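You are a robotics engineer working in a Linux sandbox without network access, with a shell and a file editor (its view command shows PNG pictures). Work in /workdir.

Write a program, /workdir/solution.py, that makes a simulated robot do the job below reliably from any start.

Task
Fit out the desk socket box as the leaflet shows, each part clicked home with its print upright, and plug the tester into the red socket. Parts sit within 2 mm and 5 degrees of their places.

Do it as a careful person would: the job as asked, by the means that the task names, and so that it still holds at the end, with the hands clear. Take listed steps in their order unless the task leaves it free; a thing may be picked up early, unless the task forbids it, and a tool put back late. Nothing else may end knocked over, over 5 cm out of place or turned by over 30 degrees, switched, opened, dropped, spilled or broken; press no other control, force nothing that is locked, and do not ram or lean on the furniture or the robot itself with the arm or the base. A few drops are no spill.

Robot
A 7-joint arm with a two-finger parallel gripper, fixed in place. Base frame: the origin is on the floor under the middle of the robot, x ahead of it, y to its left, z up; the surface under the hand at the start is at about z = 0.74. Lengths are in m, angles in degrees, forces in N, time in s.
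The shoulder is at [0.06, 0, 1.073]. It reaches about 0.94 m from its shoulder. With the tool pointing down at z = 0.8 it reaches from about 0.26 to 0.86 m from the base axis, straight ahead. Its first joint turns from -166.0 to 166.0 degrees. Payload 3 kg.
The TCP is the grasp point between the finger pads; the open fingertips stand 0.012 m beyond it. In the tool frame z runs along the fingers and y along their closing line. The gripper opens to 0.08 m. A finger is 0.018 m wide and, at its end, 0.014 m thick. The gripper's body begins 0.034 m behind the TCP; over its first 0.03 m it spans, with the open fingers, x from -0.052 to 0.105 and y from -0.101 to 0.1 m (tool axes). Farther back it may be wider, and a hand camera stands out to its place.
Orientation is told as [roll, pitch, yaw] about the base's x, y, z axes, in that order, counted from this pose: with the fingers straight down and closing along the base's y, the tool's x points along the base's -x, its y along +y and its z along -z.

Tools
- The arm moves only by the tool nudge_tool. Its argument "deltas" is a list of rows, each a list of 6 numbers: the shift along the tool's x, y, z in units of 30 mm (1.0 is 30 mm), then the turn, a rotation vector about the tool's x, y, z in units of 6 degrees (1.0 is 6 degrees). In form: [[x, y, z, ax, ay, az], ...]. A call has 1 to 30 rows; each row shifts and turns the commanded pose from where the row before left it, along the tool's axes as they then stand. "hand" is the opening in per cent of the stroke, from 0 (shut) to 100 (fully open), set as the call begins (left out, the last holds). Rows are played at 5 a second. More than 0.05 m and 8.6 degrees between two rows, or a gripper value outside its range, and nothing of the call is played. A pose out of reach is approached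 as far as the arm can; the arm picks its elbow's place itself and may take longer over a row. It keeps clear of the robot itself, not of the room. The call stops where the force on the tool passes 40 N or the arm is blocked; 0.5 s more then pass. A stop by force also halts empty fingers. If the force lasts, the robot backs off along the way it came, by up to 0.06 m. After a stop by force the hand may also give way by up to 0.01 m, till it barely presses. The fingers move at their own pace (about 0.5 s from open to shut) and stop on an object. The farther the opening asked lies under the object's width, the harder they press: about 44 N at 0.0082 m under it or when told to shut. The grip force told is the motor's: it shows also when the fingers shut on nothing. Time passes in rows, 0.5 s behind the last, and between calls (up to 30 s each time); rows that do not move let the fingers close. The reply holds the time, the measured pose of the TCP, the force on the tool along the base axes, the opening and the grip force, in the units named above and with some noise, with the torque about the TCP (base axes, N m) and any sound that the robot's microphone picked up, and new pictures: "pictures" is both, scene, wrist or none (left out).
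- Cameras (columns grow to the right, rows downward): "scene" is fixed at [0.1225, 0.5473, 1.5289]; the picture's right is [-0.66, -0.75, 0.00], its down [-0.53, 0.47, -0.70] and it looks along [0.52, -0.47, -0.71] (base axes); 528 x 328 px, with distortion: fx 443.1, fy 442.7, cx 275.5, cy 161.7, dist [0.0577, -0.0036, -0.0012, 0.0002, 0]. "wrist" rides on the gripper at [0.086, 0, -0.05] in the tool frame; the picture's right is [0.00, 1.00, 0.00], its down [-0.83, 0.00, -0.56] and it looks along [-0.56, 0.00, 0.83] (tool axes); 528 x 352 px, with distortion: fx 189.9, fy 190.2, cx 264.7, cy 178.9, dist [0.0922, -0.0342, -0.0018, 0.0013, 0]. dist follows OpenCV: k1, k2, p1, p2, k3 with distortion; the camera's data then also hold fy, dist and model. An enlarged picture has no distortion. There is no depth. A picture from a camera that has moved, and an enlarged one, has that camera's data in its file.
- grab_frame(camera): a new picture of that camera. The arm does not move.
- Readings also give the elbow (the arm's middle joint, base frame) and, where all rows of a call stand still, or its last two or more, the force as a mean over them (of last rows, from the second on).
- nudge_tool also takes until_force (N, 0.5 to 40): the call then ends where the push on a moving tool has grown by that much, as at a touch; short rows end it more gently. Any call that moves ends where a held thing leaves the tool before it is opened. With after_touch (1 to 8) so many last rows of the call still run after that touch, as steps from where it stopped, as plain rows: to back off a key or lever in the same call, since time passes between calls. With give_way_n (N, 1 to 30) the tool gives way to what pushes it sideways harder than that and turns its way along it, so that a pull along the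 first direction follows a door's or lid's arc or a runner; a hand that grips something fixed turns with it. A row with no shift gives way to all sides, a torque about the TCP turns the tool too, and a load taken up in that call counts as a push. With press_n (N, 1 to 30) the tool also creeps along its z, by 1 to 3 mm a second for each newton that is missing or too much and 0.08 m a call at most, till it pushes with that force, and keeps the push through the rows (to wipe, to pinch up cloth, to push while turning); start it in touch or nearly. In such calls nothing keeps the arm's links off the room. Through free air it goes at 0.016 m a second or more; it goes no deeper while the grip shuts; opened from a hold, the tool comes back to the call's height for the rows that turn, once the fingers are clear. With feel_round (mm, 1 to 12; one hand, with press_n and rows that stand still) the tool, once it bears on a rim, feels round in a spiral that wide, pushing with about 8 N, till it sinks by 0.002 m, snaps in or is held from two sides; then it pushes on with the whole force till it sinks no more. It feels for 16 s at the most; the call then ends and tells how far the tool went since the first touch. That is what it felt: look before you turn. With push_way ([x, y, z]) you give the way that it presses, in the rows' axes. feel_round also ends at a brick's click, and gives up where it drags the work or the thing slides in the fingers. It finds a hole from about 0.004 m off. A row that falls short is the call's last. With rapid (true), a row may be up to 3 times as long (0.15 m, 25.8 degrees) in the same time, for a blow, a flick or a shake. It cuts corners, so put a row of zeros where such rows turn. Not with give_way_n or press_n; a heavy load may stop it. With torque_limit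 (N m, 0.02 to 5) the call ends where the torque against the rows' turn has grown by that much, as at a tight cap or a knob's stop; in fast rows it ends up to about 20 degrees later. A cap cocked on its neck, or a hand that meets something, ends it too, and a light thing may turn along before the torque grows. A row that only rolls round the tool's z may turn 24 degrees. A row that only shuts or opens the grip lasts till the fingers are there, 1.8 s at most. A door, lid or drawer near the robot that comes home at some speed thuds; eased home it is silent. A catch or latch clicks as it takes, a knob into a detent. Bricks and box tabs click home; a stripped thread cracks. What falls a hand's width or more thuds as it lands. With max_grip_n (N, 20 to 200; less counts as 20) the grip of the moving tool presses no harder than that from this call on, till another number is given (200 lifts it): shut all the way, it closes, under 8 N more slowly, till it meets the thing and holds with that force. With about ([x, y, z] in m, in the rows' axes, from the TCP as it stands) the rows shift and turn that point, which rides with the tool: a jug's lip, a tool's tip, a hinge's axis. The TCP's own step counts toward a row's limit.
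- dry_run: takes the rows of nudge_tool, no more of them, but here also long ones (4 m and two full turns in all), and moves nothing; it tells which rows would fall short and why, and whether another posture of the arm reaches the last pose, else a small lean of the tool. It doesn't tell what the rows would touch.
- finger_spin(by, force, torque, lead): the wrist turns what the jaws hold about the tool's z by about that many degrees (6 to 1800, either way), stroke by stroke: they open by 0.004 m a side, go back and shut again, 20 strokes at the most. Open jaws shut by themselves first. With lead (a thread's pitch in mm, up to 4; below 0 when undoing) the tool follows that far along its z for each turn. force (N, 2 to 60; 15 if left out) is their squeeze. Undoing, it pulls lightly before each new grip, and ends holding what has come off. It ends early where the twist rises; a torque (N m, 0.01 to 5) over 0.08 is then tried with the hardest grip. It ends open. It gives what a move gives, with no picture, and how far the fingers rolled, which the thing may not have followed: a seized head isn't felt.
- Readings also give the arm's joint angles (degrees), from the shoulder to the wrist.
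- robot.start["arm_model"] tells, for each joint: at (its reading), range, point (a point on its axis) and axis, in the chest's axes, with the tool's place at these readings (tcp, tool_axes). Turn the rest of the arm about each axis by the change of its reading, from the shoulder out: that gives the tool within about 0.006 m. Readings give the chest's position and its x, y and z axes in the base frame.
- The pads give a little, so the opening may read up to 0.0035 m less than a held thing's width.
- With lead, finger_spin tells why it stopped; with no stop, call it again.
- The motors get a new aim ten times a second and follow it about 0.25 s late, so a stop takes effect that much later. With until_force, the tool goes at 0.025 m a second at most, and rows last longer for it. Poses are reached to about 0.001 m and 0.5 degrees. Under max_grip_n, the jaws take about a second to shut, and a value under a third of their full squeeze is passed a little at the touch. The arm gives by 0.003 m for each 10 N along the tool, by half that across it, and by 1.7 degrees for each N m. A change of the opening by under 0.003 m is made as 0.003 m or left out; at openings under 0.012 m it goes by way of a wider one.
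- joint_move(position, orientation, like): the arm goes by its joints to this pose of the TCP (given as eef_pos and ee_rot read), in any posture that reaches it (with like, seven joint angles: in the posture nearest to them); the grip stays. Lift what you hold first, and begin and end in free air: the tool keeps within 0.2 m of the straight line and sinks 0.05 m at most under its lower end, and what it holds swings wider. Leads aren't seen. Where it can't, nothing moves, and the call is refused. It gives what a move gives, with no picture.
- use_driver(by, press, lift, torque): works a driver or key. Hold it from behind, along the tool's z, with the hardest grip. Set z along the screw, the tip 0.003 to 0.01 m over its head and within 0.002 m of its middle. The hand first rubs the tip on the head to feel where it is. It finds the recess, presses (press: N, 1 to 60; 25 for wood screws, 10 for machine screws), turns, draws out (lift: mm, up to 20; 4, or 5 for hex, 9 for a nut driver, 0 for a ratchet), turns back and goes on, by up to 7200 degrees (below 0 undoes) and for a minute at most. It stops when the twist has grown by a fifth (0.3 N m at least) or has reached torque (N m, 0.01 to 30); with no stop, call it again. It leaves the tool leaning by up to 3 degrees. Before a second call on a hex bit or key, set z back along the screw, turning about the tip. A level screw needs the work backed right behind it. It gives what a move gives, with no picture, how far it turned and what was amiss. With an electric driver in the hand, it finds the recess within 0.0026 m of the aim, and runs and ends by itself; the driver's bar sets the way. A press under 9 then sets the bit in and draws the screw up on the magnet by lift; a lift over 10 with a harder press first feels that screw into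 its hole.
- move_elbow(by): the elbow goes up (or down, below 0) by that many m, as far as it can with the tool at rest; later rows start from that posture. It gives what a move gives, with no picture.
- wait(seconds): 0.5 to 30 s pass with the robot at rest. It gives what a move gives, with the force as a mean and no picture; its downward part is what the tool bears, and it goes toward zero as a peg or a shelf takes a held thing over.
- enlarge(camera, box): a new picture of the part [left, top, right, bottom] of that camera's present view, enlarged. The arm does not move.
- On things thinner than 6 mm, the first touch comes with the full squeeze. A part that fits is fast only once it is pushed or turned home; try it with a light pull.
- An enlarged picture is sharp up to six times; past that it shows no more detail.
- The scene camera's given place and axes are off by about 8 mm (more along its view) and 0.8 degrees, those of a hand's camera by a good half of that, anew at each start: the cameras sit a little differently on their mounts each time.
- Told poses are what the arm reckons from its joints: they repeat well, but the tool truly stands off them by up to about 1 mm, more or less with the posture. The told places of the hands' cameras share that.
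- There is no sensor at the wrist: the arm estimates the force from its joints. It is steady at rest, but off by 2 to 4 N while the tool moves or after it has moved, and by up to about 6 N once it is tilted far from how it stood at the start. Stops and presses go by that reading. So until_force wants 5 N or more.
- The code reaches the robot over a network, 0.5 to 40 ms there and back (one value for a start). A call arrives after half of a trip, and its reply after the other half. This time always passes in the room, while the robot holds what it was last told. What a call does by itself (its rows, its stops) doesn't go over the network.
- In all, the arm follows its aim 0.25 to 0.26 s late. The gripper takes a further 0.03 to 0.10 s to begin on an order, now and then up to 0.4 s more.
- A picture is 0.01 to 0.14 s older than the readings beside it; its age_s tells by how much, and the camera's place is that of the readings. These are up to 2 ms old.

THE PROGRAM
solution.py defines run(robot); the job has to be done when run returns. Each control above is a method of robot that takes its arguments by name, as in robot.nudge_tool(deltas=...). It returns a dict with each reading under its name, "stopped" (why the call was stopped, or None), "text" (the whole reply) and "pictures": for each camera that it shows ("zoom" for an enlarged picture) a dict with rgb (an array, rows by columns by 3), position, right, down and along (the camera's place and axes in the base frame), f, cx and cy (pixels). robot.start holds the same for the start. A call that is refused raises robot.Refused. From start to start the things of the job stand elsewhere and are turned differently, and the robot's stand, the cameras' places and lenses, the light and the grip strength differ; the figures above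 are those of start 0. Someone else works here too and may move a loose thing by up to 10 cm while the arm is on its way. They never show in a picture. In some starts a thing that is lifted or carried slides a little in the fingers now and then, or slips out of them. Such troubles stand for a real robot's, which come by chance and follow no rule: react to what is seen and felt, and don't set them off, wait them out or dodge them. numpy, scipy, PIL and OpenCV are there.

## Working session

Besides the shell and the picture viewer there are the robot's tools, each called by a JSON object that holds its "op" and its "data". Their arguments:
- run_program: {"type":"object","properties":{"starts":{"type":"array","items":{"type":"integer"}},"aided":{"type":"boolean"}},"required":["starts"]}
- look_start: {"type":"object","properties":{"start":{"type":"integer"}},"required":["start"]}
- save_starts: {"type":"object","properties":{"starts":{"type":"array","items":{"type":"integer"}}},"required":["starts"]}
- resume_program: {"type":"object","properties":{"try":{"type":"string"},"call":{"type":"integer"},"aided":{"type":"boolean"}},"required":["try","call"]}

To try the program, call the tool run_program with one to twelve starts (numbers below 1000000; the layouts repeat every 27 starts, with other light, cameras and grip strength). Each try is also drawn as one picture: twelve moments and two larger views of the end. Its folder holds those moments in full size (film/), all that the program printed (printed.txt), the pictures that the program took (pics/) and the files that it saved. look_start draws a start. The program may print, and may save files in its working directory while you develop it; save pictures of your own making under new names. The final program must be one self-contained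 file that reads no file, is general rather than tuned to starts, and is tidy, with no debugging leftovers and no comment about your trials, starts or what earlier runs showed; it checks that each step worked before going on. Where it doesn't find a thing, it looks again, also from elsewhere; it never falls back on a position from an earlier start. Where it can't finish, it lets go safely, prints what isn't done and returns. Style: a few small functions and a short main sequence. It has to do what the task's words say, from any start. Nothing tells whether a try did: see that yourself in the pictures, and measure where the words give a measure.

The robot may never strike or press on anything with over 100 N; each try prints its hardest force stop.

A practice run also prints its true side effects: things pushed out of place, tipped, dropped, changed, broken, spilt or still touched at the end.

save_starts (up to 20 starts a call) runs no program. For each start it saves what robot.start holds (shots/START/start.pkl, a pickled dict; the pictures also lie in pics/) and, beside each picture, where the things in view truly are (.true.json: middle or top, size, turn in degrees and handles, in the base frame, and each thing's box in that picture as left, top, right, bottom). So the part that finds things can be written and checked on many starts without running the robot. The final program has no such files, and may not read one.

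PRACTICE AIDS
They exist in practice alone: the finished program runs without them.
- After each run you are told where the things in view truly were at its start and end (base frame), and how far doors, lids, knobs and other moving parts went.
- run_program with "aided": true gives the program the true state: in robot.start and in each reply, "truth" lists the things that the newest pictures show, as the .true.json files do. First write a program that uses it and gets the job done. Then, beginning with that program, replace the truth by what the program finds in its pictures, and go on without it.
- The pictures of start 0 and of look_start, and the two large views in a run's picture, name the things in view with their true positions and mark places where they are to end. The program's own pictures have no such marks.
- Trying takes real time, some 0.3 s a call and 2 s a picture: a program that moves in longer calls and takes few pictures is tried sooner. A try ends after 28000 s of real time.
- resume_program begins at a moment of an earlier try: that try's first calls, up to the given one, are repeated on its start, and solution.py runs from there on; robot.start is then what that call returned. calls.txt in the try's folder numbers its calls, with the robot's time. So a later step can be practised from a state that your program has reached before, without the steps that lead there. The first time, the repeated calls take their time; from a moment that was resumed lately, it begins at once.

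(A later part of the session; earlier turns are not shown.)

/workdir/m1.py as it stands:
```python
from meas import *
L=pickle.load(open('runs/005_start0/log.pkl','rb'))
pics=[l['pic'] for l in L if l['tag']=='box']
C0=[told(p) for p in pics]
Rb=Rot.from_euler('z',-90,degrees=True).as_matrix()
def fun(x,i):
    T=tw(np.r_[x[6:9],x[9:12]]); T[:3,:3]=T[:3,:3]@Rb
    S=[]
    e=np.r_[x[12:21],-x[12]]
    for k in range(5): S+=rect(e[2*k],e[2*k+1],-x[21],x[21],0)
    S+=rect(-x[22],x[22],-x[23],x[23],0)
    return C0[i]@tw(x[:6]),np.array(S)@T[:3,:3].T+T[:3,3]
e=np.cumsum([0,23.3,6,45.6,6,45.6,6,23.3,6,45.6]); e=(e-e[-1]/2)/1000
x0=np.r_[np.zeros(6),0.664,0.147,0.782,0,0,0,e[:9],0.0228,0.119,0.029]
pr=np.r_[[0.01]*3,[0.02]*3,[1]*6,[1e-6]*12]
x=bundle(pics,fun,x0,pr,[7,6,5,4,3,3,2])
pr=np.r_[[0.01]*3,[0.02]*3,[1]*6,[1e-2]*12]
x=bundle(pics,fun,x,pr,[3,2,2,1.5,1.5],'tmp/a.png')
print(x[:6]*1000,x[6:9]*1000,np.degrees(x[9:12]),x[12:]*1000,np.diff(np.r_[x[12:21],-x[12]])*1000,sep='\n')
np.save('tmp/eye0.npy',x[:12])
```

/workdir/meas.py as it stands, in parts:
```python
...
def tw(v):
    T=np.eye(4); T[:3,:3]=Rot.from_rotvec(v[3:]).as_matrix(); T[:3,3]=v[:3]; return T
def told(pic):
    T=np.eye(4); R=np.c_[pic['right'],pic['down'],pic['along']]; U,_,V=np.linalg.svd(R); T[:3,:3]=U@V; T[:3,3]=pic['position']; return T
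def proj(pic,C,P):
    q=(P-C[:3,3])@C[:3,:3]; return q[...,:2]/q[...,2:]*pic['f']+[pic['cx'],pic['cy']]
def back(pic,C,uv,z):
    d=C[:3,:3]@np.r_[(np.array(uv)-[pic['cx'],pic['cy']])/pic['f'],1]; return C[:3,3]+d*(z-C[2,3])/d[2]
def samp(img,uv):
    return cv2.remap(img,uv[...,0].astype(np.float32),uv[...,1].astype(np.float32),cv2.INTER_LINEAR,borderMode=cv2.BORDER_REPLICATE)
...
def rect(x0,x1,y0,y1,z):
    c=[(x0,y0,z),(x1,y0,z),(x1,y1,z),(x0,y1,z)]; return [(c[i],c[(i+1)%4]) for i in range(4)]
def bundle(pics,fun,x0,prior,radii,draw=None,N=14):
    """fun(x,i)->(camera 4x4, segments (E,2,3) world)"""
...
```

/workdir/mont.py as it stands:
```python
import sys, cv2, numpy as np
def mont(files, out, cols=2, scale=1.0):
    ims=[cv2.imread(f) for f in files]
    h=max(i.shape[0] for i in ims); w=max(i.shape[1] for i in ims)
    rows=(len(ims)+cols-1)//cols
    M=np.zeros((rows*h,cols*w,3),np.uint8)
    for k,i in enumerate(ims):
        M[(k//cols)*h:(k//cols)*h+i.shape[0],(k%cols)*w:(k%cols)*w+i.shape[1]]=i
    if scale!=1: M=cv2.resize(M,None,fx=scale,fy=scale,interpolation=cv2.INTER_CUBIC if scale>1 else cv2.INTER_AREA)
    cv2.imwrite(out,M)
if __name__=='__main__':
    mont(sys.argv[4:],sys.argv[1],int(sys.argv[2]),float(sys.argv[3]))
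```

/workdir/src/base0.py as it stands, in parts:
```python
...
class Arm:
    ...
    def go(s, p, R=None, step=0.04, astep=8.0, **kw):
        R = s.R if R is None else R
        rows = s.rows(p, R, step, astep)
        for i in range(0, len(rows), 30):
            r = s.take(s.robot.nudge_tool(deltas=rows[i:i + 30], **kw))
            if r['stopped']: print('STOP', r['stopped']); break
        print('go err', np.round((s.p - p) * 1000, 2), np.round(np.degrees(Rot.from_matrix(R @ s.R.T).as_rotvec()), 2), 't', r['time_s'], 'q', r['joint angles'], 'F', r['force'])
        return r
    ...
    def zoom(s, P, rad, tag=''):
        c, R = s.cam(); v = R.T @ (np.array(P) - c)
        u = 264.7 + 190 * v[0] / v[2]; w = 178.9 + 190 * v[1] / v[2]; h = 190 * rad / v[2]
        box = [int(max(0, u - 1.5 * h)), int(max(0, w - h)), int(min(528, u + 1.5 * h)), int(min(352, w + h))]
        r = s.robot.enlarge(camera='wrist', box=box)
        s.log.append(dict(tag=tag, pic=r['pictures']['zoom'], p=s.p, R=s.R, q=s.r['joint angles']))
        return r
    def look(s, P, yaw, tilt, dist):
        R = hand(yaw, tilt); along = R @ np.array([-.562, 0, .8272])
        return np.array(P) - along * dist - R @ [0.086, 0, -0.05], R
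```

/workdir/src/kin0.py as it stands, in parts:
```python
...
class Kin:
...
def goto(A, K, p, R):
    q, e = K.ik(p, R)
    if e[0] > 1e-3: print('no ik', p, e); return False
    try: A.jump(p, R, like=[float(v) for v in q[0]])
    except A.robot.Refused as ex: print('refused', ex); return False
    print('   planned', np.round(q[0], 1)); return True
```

View /workdir/tmp/a.png

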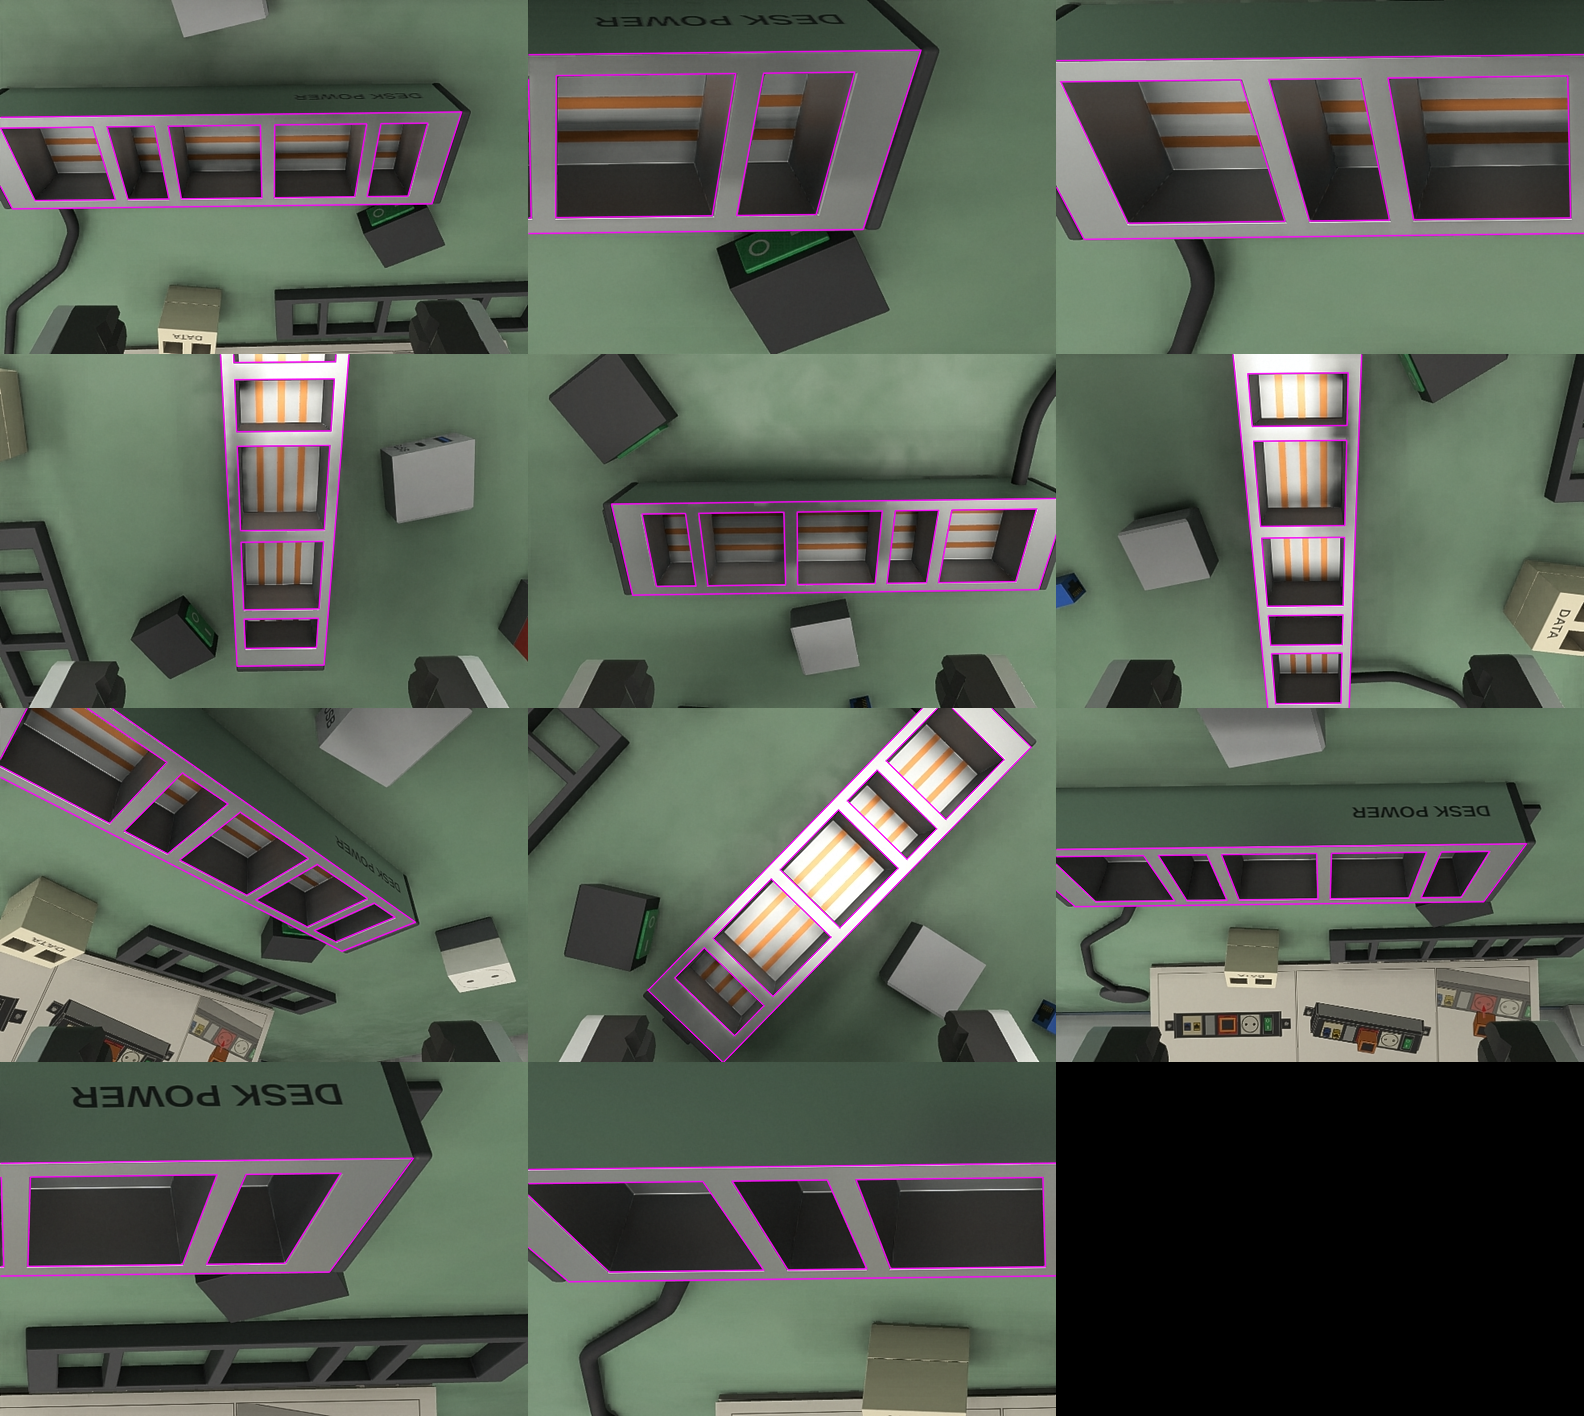

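```bash
cd /workdir; cat >> m1.py <<'EOF'
x[12:]*=0.122/x[22]; x[2]-=0.0044
pr=np.r_[[0.01]*3,[0.02]*3,[1]*6,[1e-2]*10,1e-7,1e-2]
x=bundle(pics,fun,x,pr,[4,3,2,2,1.5,1.5])
print(x[:6]*1000,x[6:9]*1000,np.degrees(x[9:12]),x[12:]*1000,np.diff(np.r_[x[12:21],-x[12]])*1000,sep='\n')
np.save('tmp/eye0.npy',x[:12])
EOF
python3 m1.py
cat > src/exp.py <<'EOF'
def run(robot):
    A = Arm(robot); K = Kin(robot.start)
    T = {t['name']: t for t in robot.start['truth']}
    B = np.array([0.664,0.146,0.78])
    for yaw, tilt, d in [(0,34,0.42),(180,34,0.4),(0,10,0.13),(180,10,0.13)]:
        p, R = A.look(B, yaw, tilt, d)
        if goto(A, K, p, R): A.zoom(B, 0.10, 'box')
    for name, t in T.items():
        c = np.array(t['centre']); far = np.hypot(c[0]-0.06, c[1]) > 0.72
        rad = {'jac':0.02,'bez':0.09}.get(name.split()[-1][:3], 0.04)
        vs = [(0,20,0.16),(0,-20,0.17),(75,-10,0.17),(-75,-10,0.17)] if far else [(10,34,0.14),(0,-20,0.16),(90,-20,0.16),(180,-20,0.16),(-90,-20,0.16)]
        if 'bez' in name: vs = [(0,0,0.25),(0,-20,0.22),(0,15,0.2)]
        for yaw, tilt, d in vs:
            p, R = A.look(c, yaw, tilt, d)
            if p[2] < 0.82: p[2] = 0.82
            A.go(A.p+[0,0,0.05])
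            if goto(A, K, p, R): A.zoom(c, rad, name)
    pickle.dump(A.log, open('log.pkl', 'wb'))
EOF
cat src/base0.py src/kin0.py src/exp.py > solution.py
```

```text
median px [0.42, 0.8, 0.52, 0.34, 0.41, 0.28, 0.39, 0.21, 0.52, 0.56, 0.29]
median px [0.19, 0.64, 0.4, 0.22, 0.21, 0.23, 0.17, 0.19, 0.34, 0.26, 0.18]
[-0.224 -3.07   5.174 -8.533  1.688 14.046]
[664.425 146.179 779.488]
[0.106 0.076 0.022]
[-104.42   -81.544  -74.55   -29.545  -22.541   22.522   29.43    52.401   59.439   22.557  119.339   28.324]
[22.876  6.994 45.004  7.005 45.063  6.909 22.971  7.038 44.981]
median px [0.19, 0.6, 0.38, 0.25, 0.2, 0.2, 0.13, 0.19, 0.38, 0.35, 0.25]
[-0.512 -3.158  0.804 -8.768  3.    11.458]
[664.276 145.704 779.557]
[0.038 0.119 0.177]
[-106.695  -83.177  -76.136  -30.092  -22.936   23.09    30.146   53.609   60.673   23.06   122.      28.948]
[23.518  7.042 46.043  7.156 46.026  7.056 23.463  7.064 46.023]
```

{"op": "run_program", "data": {"starts": [0], "aided": true}}

```text
start 0: the program ran to its end; ended at 165 s after 109 calls; force stops 0; side effects: none; picture: runs/006_start0/film.png
truly, at the start (base frame, m): white socket module middle [0.642, 0.388, 0.761], turned 168.0 degrees; red socket module middle [0.472, 0.25, 0.761], turned 83.0 degrees; switch module middle [0.74, 0.266, 0.751], turned 31.0 degrees; charger module middle [0.578, 0.148, 0.751], turned 102.0 degrees; data module middle [0.836, 0.106, 0.761], turned -99.0 degrees; yellow network jack middle [0.548, -0.067, 0.747], turned 144.0 degrees; blue network jack middle [0.488, 0.111, 0.747], turned -164.0 degrees; socket box bezel middle [0.844, 0.3, 0.746], turned 92.0 degrees; socket tester middle [0.731, -0.123, 0.757], turned -131.0 degrees
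truly, at the end (base frame, m): white socket module middle [0.665, 0.441, 0.761], turned 166.0 degrees; red socket module middle [0.472, 0.25, 0.761], turned 83.0 degrees; switch module middle [0.74, 0.266, 0.751], turned 31.0 degrees; charger module middle [0.578, 0.148, 0.751], turned 102.0 degrees; data module middle [0.836, 0.106, 0.761], turned -99.0 degrees; yellow network jack middle [0.548, -0.067, 0.747], turned 144.0 degrees; blue network jack middle [0.488, 0.111, 0.747], turned -164.0 degrees; socket box bezel middle [0.844, 0.3, 0.746], turned 92.0 degrees; socket tester middle [0.731, -0.123, 0.757], turned -131.0 degrees; leaflet middle [0.994, 0.194, 0.873], turned -89.0 degrees
 41.0, 31.5, -118.3] F [1.5, -1.2, -1.3]
jump err [0.35 0.1  0.06] [-0.19  0.1  -0.23] t 133.4 q [9.2, 21.7, 3.1, 127.9, 4.0, 50.0, -171.0] F [0.2, 1.1, 0.0]
   planned [  12.3   21.6    0.   127.8    5.5   50.2 -171.8]
go err [-0.6 -0.2 -0. ] [0.09 0.1  0.27] t 134.3 q [8.7, 15.3, 3.6, 128.1, 4.0, 56.0, -170.5] F [0.4, 3.7, -1.7]
no ik [0.488      0.14284964 0.82304485] [0.0174727]
go err [ 0.   0.2 -0.4] [0. 0. 0.] t 135.3 q [8.3, 9.8, 3.9, 127.0, 4.0, 62.6, -170.2] F [0.5, 0.2, -1.6]
jump err [ 0.1  0.1 -0.3] [ 0.1 -0.1 -0. ] t 140.5 q [23.6, 58.8, -2.4, 51.7, 2.2, 69.7, 21.7] F [-0.4, -1.4, -0.2]
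   planned [22.4 58.5 -0.  52.2 -0.  69.4 22.4]
go err [-0.1  0.2 -0.3] [0. 0. 0.] t 141.4 q [23.5, 56.6, -2.4, 48.3, 2.0, 75.3, 21.7] F [0.9, -3.9, -1.2]
jump err [-0.39  0.4   0.15] [ 0.  -0.1 -0.1] t 143.2 q [24.0, 45.8, -0.5, 88.1, -15.6, 28.7, 36.3] F [1.2, -4.0, -0.1]
   planned [ 24.   45.8  -0.5  88.  -15.9  28.7  36.6]
go err [ 0.3 -0.7 -0.6] [ 0.09 -0.2   0.03] t 144.2 q [23.6, 40.9, 0.3, 88.6, -14.7, 33.2, 34.8] F [-2.5, -2.8, -0.6]
no ik [0.84837763 0.3        0.8643393 ] [0.19866528]
go err [-0.6  0.7 -0.3] [-0.09 -0.   -0.03] t 145.1 q [23.3, 36.6, 0.9, 88.1, -13.8, 37.9, 33.6] F [2.0, -1.7, -0.4]
no ik [ 0.77321666 -0.11555606  0.82      ] [0.17037169]
go err [ 0.  -0.1  0. ] [-0.   0.1  0. ] t 146.0 q [23.1, 33.2, 1.5, 86.2, -12.9, 43.2, 32.2] F [0.3, -2.1, 1.2]
jump err [ 0.65  0.5  -0.14] [-0.   0.2 -0.1] t 148.8 q [-12.2, 32.8, 2.4, 117.9, 14.0, 9.7, -24.0] F [-2.3, -2.9, 0.5]
   planned [-12.   32.7   2.1 117.9  13.9  10.  -23.7]
go err [-0.5 -0.8 -0.5] [-0.09 -0.   -0.03] t 150.4 q [-11.2, 26.5, 0.9, 119.1, 13.0, 14.9, -22.5] F [-0.2, -0.4, -0.4]
jump err [ 0.1   0.25 -0.14] [ 0.1   0.09 -0.17] t 153.5 q [-16.7, 45.1, -0.4, 86.8, 23.3, 56.5, -121.6] F [-0.5, -0.8, -1.2]
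   planned [-1.720e+01  4.500e+01  1.000e-01  8.680e+01  2.300e+01  5.640e+01
 -1.212e+02]
go err [ 0.2 -0.2 -0.2] [ 0.1  -0.09  0.17] t 154.4 q [-16.8, 40.4, -0.5, 87.1, 22.3, 60.5, -119.7] F [-1.8, -2.5, -1.7]
jump err [ 0.55 -0.4   0.06] [-0.28  0.    0.2 ] t 156.7 q [-10.2, 62.6, 2.0, 52.5, -4.6, 84.8, -187.7] F [1.4, 0.2, -1.6]
   planned [  -9.1   62.3   -0.    53.1   -3.1   84.5 -188.2]
go err [-1.1  0.5 -0.5] [0.  0.  0.1] t 157.6 q [-10.4, 58.3, 2.4, 52.9, -4.7, 88.7, -187.6] F [1.2, 0.6, -1.7]
jump err [ 0.   -0.05 -0.54] [-0.  0.  0.] t 165.2 q [-2.4, 40.2, -2.1, 97.2, -27.0, 44.6, 105.7] F [0.0, -0.6, -0.7]
   planned [ -4.1  40.1  -0.3  97.  -28.5  45.1 106.5]
```

```bash
cd /workdir; cat > dumplog.py <<'EOF'
import pickle,cv2,numpy as np,sys
L=pickle.load(open(sys.argv[1],'rb')); out=sys.argv[2]; cols=int(sys.argv[3]); sc=float(sys.argv[4])
sel=eval(sys.argv[5]) if len(sys.argv)>5 else range(len(L))
ims=[]
for i in sel:
    if i>=len(L): continue
    l=L[i]; im=np.zeros((352,528,3),np.uint8); r=l['pic']['rgb'][...,::-1]; im[:r.shape[0],:r.shape[1]]=r
    im=cv2.resize(im,None,fx=sc,fy=sc,interpolation=cv2.INTER_AREA if sc<1 else cv2.INTER_CUBIC)
    cv2.putText(im,f"{i} {l['tag']}",(3,14),0,0.5,(255,255,0),1); ims.append(im)
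while len(ims)%cols: ims.append(ims[0]*0)
cv2.imwrite(out,np.vstack([np.hstack(ims[k:k+cols]) for k in range(0,len(ims),cols)]))
EOF
python3 dumplog.py runs/006_start0/log.pkl tmp/a.png 5 0.6
```

```text
Traceback (most recent call last):
  File "/workdir/dumplog.py", line 7, in <module>
    l=L[i]; im=np.zeros((352,528,3),np.uint8); r=l['pic']['rgb'][...,::-1]; im[:r.shape[0],:r.shape[1]]=r
                                                                            ~~^^^^^^^^^^^^^^^^^^^^^^^^^
ValueError: could not broadcast input array from shape (354,528,3) into shape (352,528,3)
```

View /workdir/tmp/a.png

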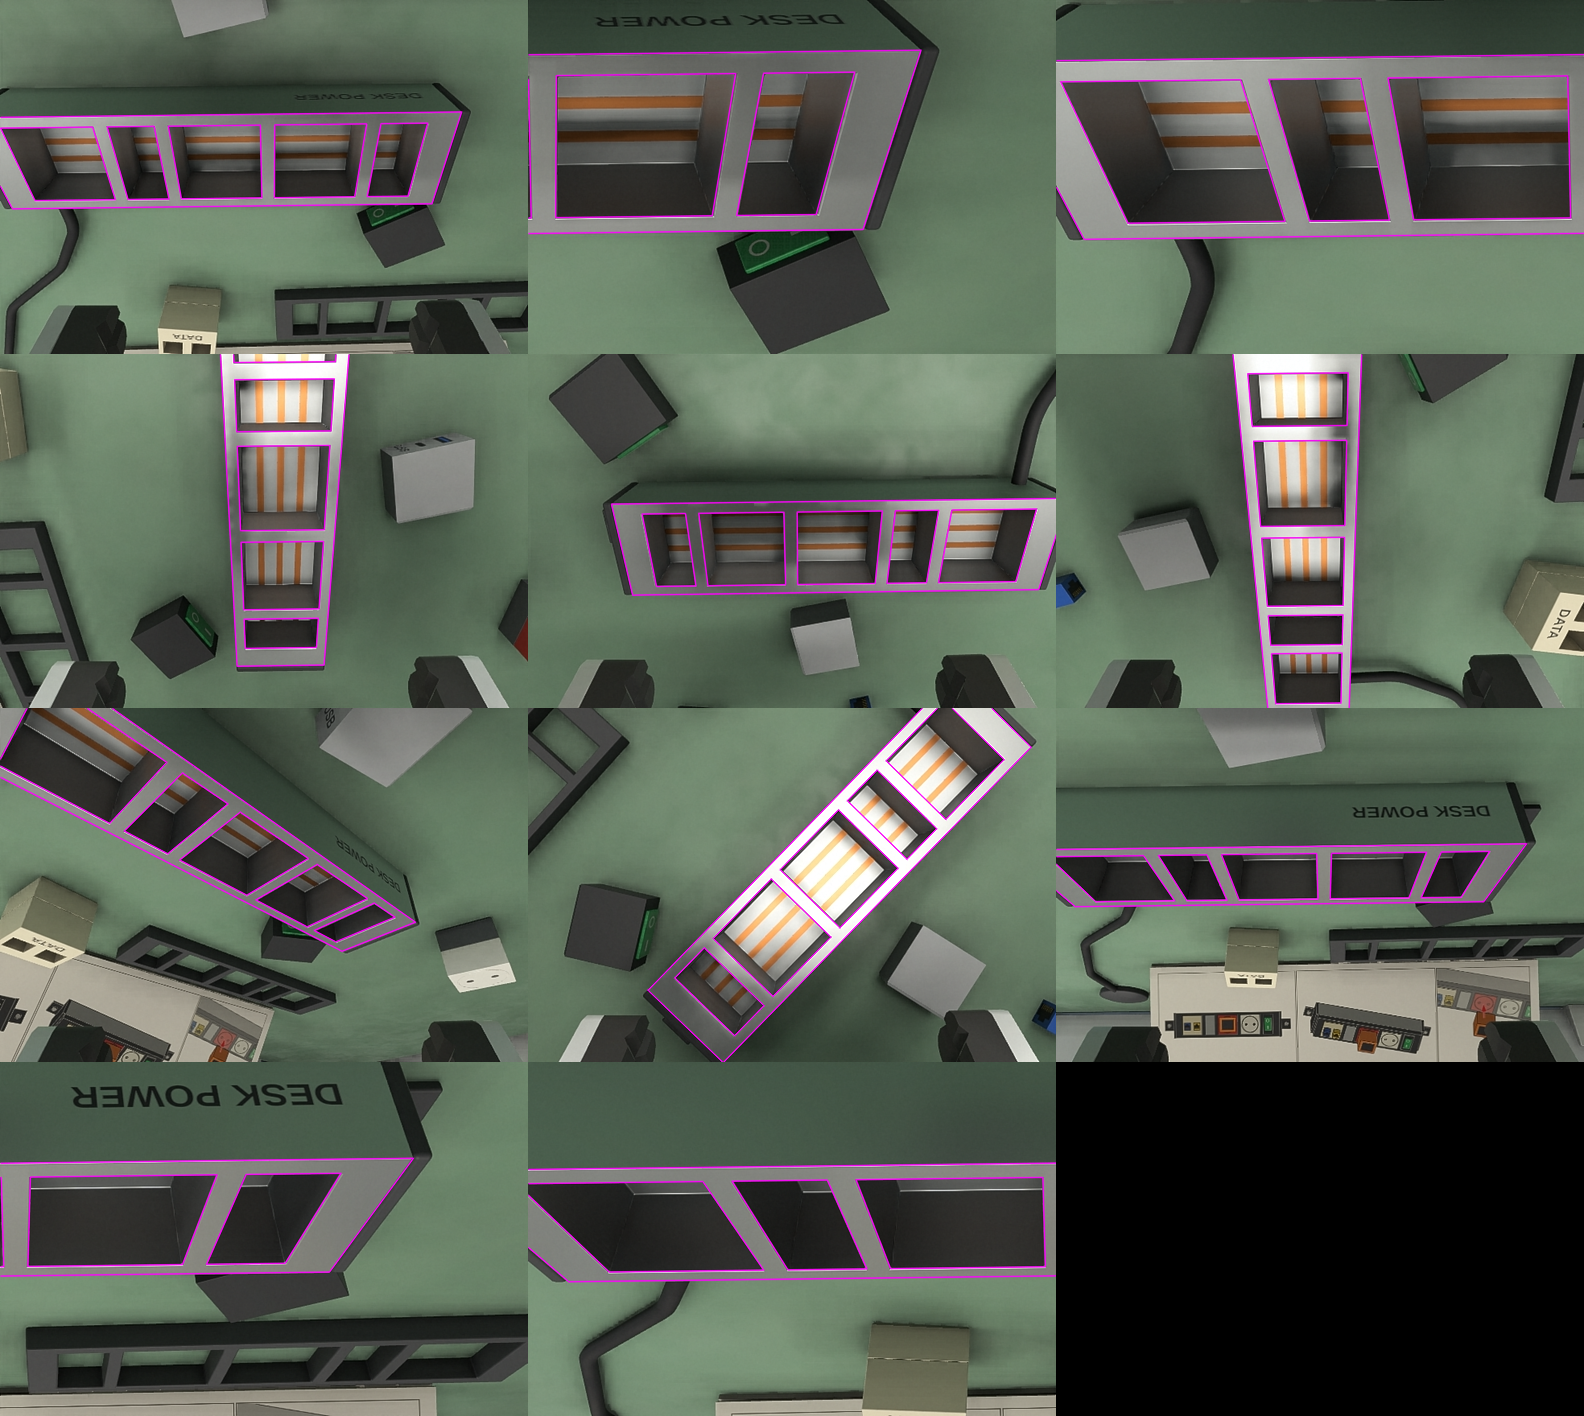

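```bash
cd /workdir; sed -i "s/r=l\['pic'\]\['rgb'\]\[...,::-1\]/r=l['pic']['rgb'][:352,:528,::-1]/" dumplog.py; rm tmp/a.png; python3 dumplog.py runs/006_start0/log.pkl tmp/a.png 5 0.6
```

```text
(no output)
```

View /workdir/tmp/a.png

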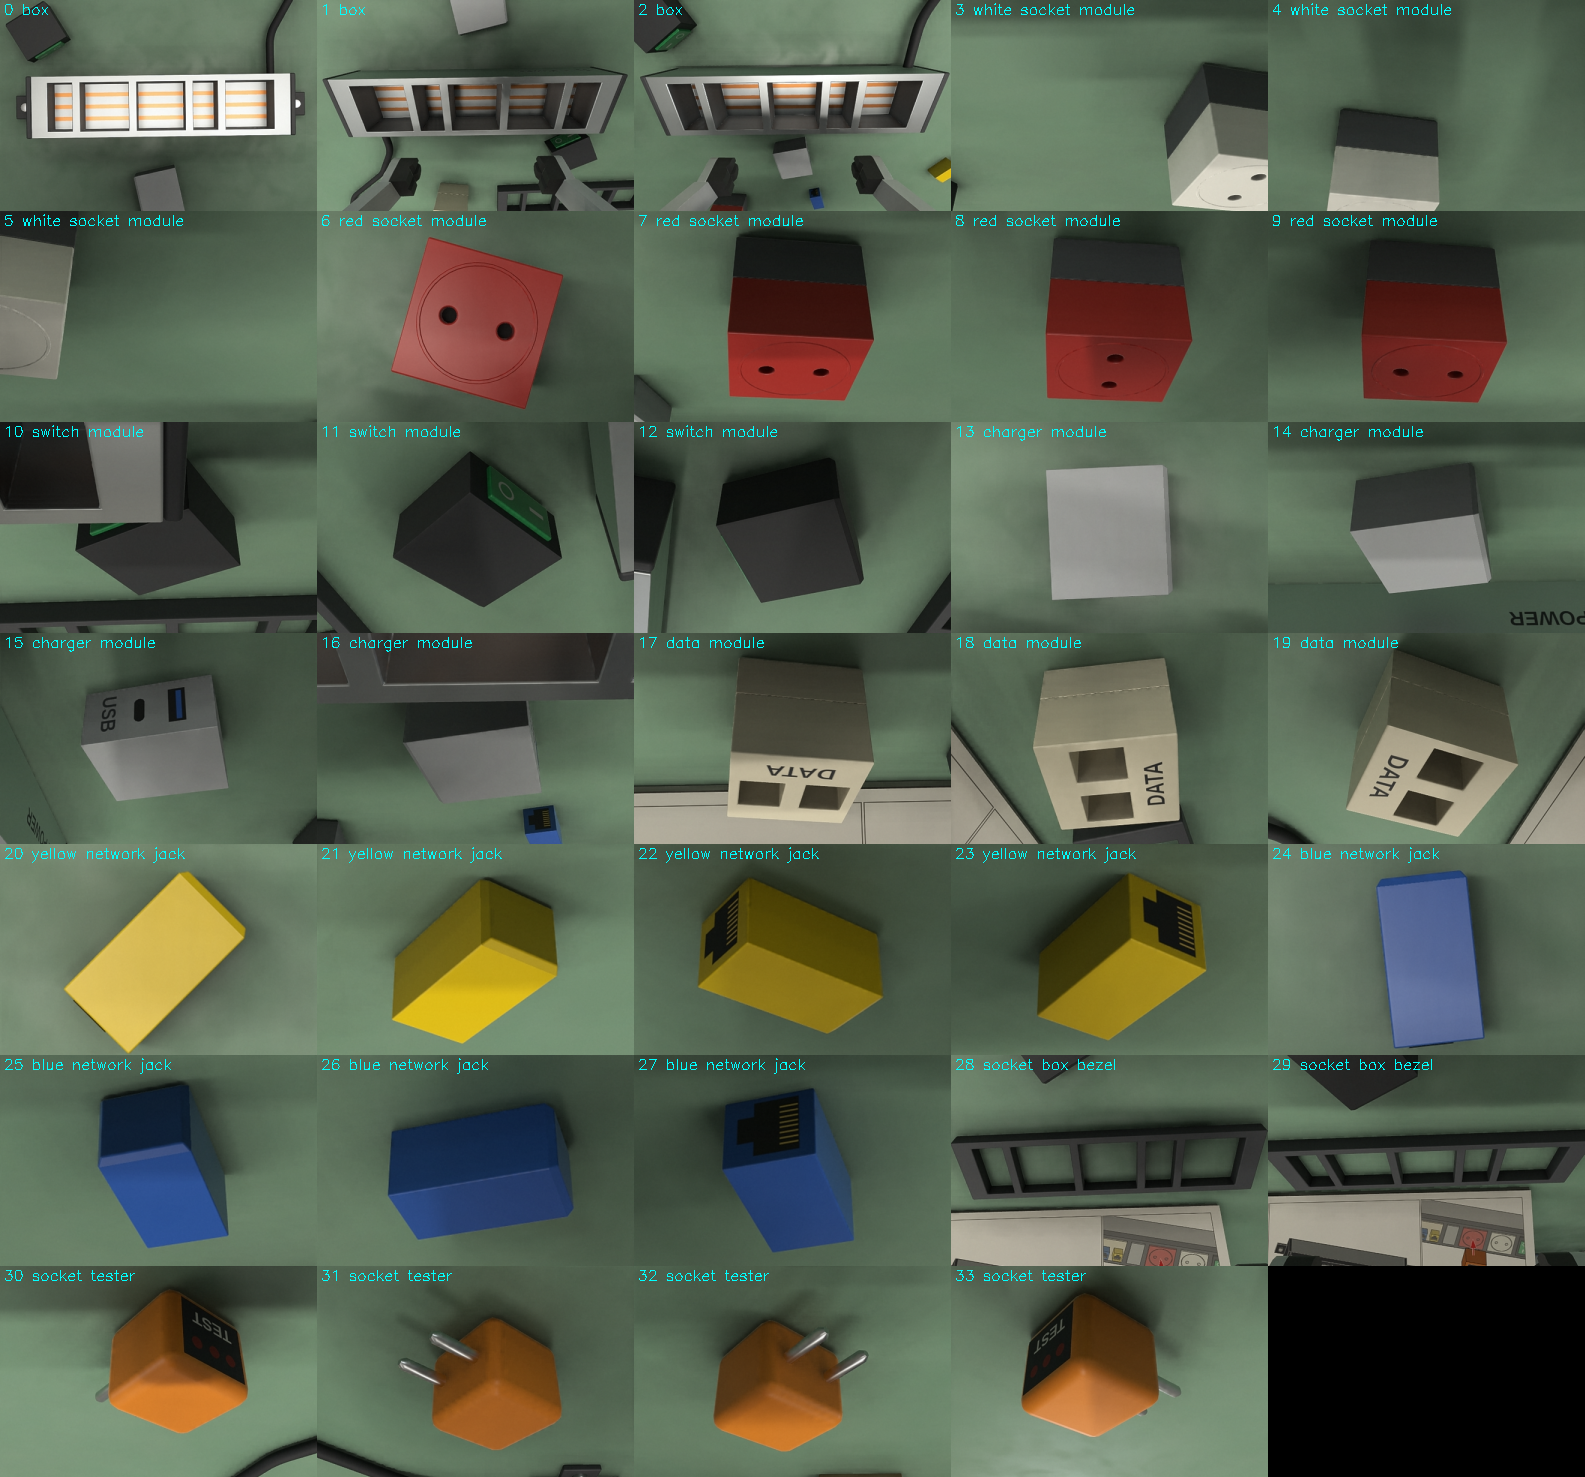

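```bash
cd /workdir; cat > m2.py <<'EOF'
from meas import *
L=pickle.load(open('runs/006_start0/log.pkl','rb'))+pickle.load(open('runs/003_start0/log.pkl','rb'))+pickle.load(open('runs/005_start0/log.pkl','rb'))
Rb=Rot.from_euler('z',-90,degrees=True).as_matrix()
# refit eye with all box views
pics=[l['pic'] for l in L if l['tag']=='box']
for p in pics: p['rgb']=p['rgb'][:352,:528]
C0=[told(p) for p in pics]
def fun(x,i):
    T=tw(np.r_[x[6:9],x[9:12]]); T[:3,:3]=T[:3,:3]@Rb
    S=[]; e=np.r_[x[12:21],-x[12]]
    for k in range(5): S+=rect(e[2*k],e[2*k+1],-x[21],x[21],0)
    S+=rect(-x[22],x[22],-x[23],x[23],0)
    return C0[i]@tw(x[:6]),np.array(S)@T[:3,:3].T+T[:3,3]
e=np.cumsum([0,23.5,7,46,7,46,7,23.5,7,46]); e=(e-e[-1]/2)/1000
x=np.r_[np.load('tmp/eye0.npy'),e[:9],0.023,0.122,0.029]
x=bundle(pics,fun,x,np.r_[[0.01]*3,[0.02]*3,[1]*6,[1e-2]*12],[3,2,2,1.5,1.5])
print(x[:6]*1000,x[6:9]*1000,np.degrees(x[9:12]),x[12:]*1000,np.diff(np.r_[x[12:21],-x[12]])*1000,sep='\n')
np.save('tmp/eye1.npy',x[:12])
EOF
python3 m2.py
cat > m3.py <<'EOF'
from meas import *
from scipy.spatial import ConvexHull
L=pickle.load(open('runs/006_start0/log.pkl','rb'))
L3=pickle.load(open('runs/003_start0/log.pkl','rb'));L5=pickle.load(open('runs/005_start0/log.pkl','rb'))
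for l in L+L3+L5: l['pic']['rgb']=l['pic']['rgb'][:352,:528]
E=tw(np.load('tmp/eye1.npy')[:6])
def verts(hx,hy,hz,c,ch):
    return np.array([(sx*(hx-i),sy*(hy-i),z) for i,z in((0,hz),(0,-hz+ch),(c,-hz)) for sx,sy in((1,1),(-1,1),(-1,-1),(1,-1))])
def edges(V):
    H=ConvexHull(V); out=[]
    for a,nb in enumerate(H.neighbors):
        for b in nb:
            if b>a and H.equations[a,:3]@H.equations[b,:3]<0.999:
                i,j=set(H.simplices[a])&set(H.simplices[b]); out.append((i,j,H.equations[a,:3],H.equations[b,:3]))
    return out
def do(name,ls,c,R,dims,r=0,extra=None,ex0=[]):
    pics=[l['pic'] for l in ls]; C0=[told(p)@E for p in pics]; n=len(pics)
    d0=np.array(dims)/1000; ED=edges(verts(*d0) if not r else verts(*d0[:3],0,0.001)[[0,1,2,3,8,9,10,11]]); ne=len(ex0)
    def T_(x): T=tw(np.r_[c+x[:3],x[3:6]]); T[:3,:3]=T[:3,:3]@R; return T
    def cam(x,i): C=C0[i].copy(); C[:3,3]+=x[11+ne+3*i:14+ne+3*i]; return C
    T0=T_(np.zeros(6)); vis=[]
    for i in range(n):
        e=(C0[i][:3,3]-T0[:3,3])@T0[:3,:3]; V=verts(*d0) if not r else verts(*d0[:3],0,0.001)[[0,1,2,3,8,9,10,11]]
        f=lambda k,nn:(e-V[k])@nn/np.linalg.norm(e)
        vis.append([(a,b,n1,n2) for a,b,n1,n2 in ED if (max(f(a,n1),f(a,n2))>0.05 if not r else f(a,n1)*f(a,n2)<0)])
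    def fun(x,i):
        T=T_(x); C=cam(x,i); e=(C[:3,3]-T[:3,3])@T[:3,:3]
        if r:
            V=verts(*(x[6:9]-x[9]),0,0.001)[[0,1,2,3,8,9,10,11]]; S=[]
            for a,b,n1,n2 in vis[i]:
                m=np.cross(V[a]-V[b],V[a]-e); m/=np.linalg.norm(m); m*=np.sign(m@(n1+n2)); S.append((V[a]+m*x[9],V[b]+m*x[9]))
        else:
            V=verts(*x[6:11]); S=[(V[a],V[b]) for a,b,_,_ in vis[i]]
        if extra: S+=extra(x[11:11+ne],x[6:11],e)
        return C,np.array(S)@T[:3,:3].T+T[:3,3]
    x=np.r_[np.zeros(6),d0,np.array(ex0)/1000,np.zeros(3*n)]
    x=bundle(pics,fun,x,np.r_[[1]*6,[1e-6]*(5+ne),[3e-4]*3*n],[5,4,3,2],N=10)
    x=bundle(pics,fun,x,np.r_[[1]*6,[3e-3]*(5+ne),[1e-4]*3*n],[2,1.5,1,1],f'tmp/fit_{name}.png',N=10)
    T=T_(x); print(name,'centre',T[:3,3]*1000,'full dims',x[6:9]*2000,'chamfer',x[9:11]*1000,'extra',x[11:11+ne]*1000)
    best=max(range(n),key=lambda i:(cam(x,i)[:3,3]-T[:3,3])@T[:3,2]/np.linalg.norm(cam(x,i)[:3,3]-T[:3,3]))
    g=(np.arange(480)-239.5)/1e4*(1 if d0[0]<0.025 else 1.25); X,Y=np.meshgrid(g,-g); P=np.stack([X,Y,X*0+x[8]+(0.002 if name=='switch' else 0)],-1)@T[:3,:3].T+T[:3,3]
    im=samp(pics[best]['rgb'],proj(pics[best],cam(x,best),P))[...,::-1].copy()
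    for k in range(40,480,50): im[k,::6]=(255,0,255); im[::6,k]=(255,0,255)
    cv2.imwrite(f'tmp/face_{name}.png',im)
def Z(a): return Rot.from_euler('z',a,degrees=True).as_matrix()
def Y(a): return Rot.from_euler('y',a,degrees=True).as_matrix()
def X(a): return Rot.from_euler('x',a,degrees=True).as_matrix()
do('red',L[6:10],[0.472,0.25,0.761],Z(83),[22.5,22.5,21,2,2.5])
do('data',L[17:20]+[L3[17]],[0.836,0.106,0.761],Z(-99),[22.5,22.5,21,2,2.5],extra=lambda p,d,e:rect(p[0],p[1],p[2],p[3],d[2])+rect(-p[1],-p[0],p[2],p[3],d[2]),ex0=[3,18.5,-4,14])
import sys
do('charger',L[13:16]+L3[4:7],[0.578,0.148,0.751],Z(12)@Y(90) if 0 else Z(12)@Y(90),[11.25,22.5,21,2,2.5])
EOF
python3 m3.py; python3 - <<'EOF'
import json
print(json.load(open('/workdir/shots/0/pics/000_scene.true.json'))['things'][3])
EOF
```

```text
median px [0.26, 0.28, 0.26, 0.35, 0.29, 0.74, 0.34, 0.29, 0.32, 0.18, 0.18, 0.19, 0.31, 0.12, 0.29]
[-0.346 -2.558  0.851 -4.967  2.707 11.995]
[664.296 145.625 779.275]
[0.03  0.291 0.14 ]
[-106.64   -83.4    -76.159  -30.257  -23.054   22.982   29.992   53.513   60.49    23.078  121.939   28.93 ]
[23.24   7.24  45.902  7.203 46.035  7.01  23.521  6.977 46.149]
median px [0.14, 0.47, 0.47, 0.44]
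median px [0.13, 0.14, 0.35, 0.19]
red centre [470.877 250.787 760.14 ] full dims [44.693 44.723 42.863] chamfer [2.239 2.333] extra []
median px [0.49, 0.47, 0.54, 0.35]
median px [0.14, 0.18, 0.1, 0.14]
data centre [834.813 106.762 760.487] full dims [44.898 44.841 42.132] chamfer [1.386 1.899] extra [ 3.513 18.882 -5.663 11.738]
median px [0.18, 0.35, 0.54, 0.32, 0.48, 0.6]
median px [0.16, 0.15, 0.14, 0.19, 0.28, 0.17]
charger centre [577.917 147.578 749.885] full dims [21.643 43.083 43.462] chamfer [0.853 1.976] extra []
{'name': 'charger module', 'centre': [0.578, 0.148, 0.751], 'size': [0.022, 0.045, 0.042], 'yaw': 102.0, 'tilt': 90, 'foot_top_z': [0.74, 0.762], 'box': [263, 201, 290, 228]}
```

```bash
cd /workdir; sed -i '/^do(.charger/d; /^do(.red/d' m3.py; cat >> m3.py <<'EOF'
do('red',L[6:10],[0.472,0.25,0.761],Z(83),[22.5,22.5,21,2,2.5])
do('charger',L[13:16]+L3[4:7],[0.578,0.148,0.751],Z(102)@Y(-90),[11.25,22.5,21,2,2.5])
do('switch',L[11:13]+L3[14:17],[0.7408,0.2665,0.751],Z(31)@Y(-90),[11.25,22.5,21,2,2.5])
do('yellow',L[20:24]+L3[8:11],[0.548,-0.067,0.747],Z(144)@Y(-90),[7.3,8.3,15,1.2,1.5])
do('blue',L[24:28]+L3[1:4],[0.488,0.111,0.747],Z(-164)@Y(-90),[7.3,8.3,15,1.2,1.5])
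def pins(p,d,e):
    S=[]
    for s in(-1,1):
        a=np.array([s*p[0],0,-d[2]-0.008]); b=np.array([s*p[0],0,-d[2]-0.016]); m=np.cross(a-b,a-e); m/=np.linalg.norm(m)
        if e[2]<0.03: S+=[(a+k*m*p[1],b+k*m*p[1]) for k in(-1,1)]
    return S
R=Z(-131)@X(-90)
do('tester',L[30:34]+L3[11:14],np.array([0.731,-0.123,0.757])+R[:,2]*0.0095,R,[19,17,18,4,1],r=1,extra=pins,ex0=[9.5,2.2])
B=[l for l in L5 if l['tag']=='block']; p=B[0]['pic']
for z in (0.76,0.765,0.77): print([back(p,told(p)@E,uv,z) for uv in [(1175-1056,1223-1062),(1363-1056,1372-1062),(1236-1056,1298-1062),(1302-1056,1298-1062)]], back(B[2]['pic'],told(B[2]['pic'])@E,(843-528,1607-1416),z))
EOF
python3 m3.py; python3 mont.py tmp/a.png 3 1 tmp/face_{red,data,charger,switch,yellow,tester}.png
```

```text
median px [0.49, 0.47, 0.54, 0.35]
median px [0.14, 0.18, 0.1, 0.14]
data centre [834.813 106.762 760.487] full dims [44.898 44.841 42.132] chamfer [1.386 1.899] extra [ 3.513 18.882 -5.663 11.738]
median px [0.14, 0.47, 0.47, 0.44]
median px [0.13, 0.14, 0.35, 0.19]
red centre [470.877 250.787 760.14 ] full dims [44.693 44.723 42.863] chamfer [2.239 2.333] extra []
median px [0.55, 0.25, 0.38, 0.54, 0.51, 0.56]
median px [0.17, 0.13, 0.16, 0.1, 0.16, 0.19]
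charger centre [576.972 148.353 751.204] full dims [22.189 44.848 41.933] chamfer [1.162 1.766] extra []
median px [0.55, 0.66, 0.43, 0.38, 0.8]
median px [0.12, 0.08, 0.13, 0.13, 0.22]
switch centre [739.701 267.352 751.48 ] full dims [22.125 44.656 41.753] chamfer [1.239 1.816] extra []
median px [0.15, 0.46, 0.51, 0.25, 0.3, 0.29, 0.25]
median px [0.08, 0.31, 0.39, 0.23, 0.2, 0.2, 0.23]
yellow centre [547.191 -66.605 746.476] full dims [14.481 16.585 31.11 ] chamfer [1.033 1.486] extra []
median px [1.21, 0.61, 0.44, 0.26, 0.42, 0.49, 0.38]
median px [0.3, 0.51, 0.18, 0.09, 0.27, 0.26, 0.15]
blue centre [486.877 112.115 747.975] full dims [13.986 16.016 30.084] chamfer [0.979 1.417] extra []
median px [0.65, 0.79, 0.64, 0.3, 0.46, 0.68, 0.48]
median px [0.34, 0.73, 0.38, 0.26, 0.22, 0.58, 0.14]
tester centre [ 737.766 -130.582  754.736] full dims [37.813 34.631 35.569] chamfer [4.353 1.   ] extra [9.837 2.098]
[array([ 0.552, -0.192,  0.76 ]), array([ 0.597, -0.137,  0.76 ]), array([ 0.575, -0.175,  0.76 ]), array([ 0.575, -0.155,  0.76 ])] [ 0.575 -0.159  0.76 ]
[array([ 0.552, -0.191,  0.765]), array([ 0.596, -0.138,  0.765]), array([ 0.574, -0.174,  0.765]), array([ 0.574, -0.155,  0.765])] [ 0.574 -0.155  0.765]
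[array([ 0.552, -0.19 ,  0.77 ]), array([ 0.595, -0.138,  0.77 ]), array([ 0.573, -0.173,  0.77 ]), array([ 0.574, -0.155,  0.77 ])] [ 0.574 -0.152  0.77 ]
```

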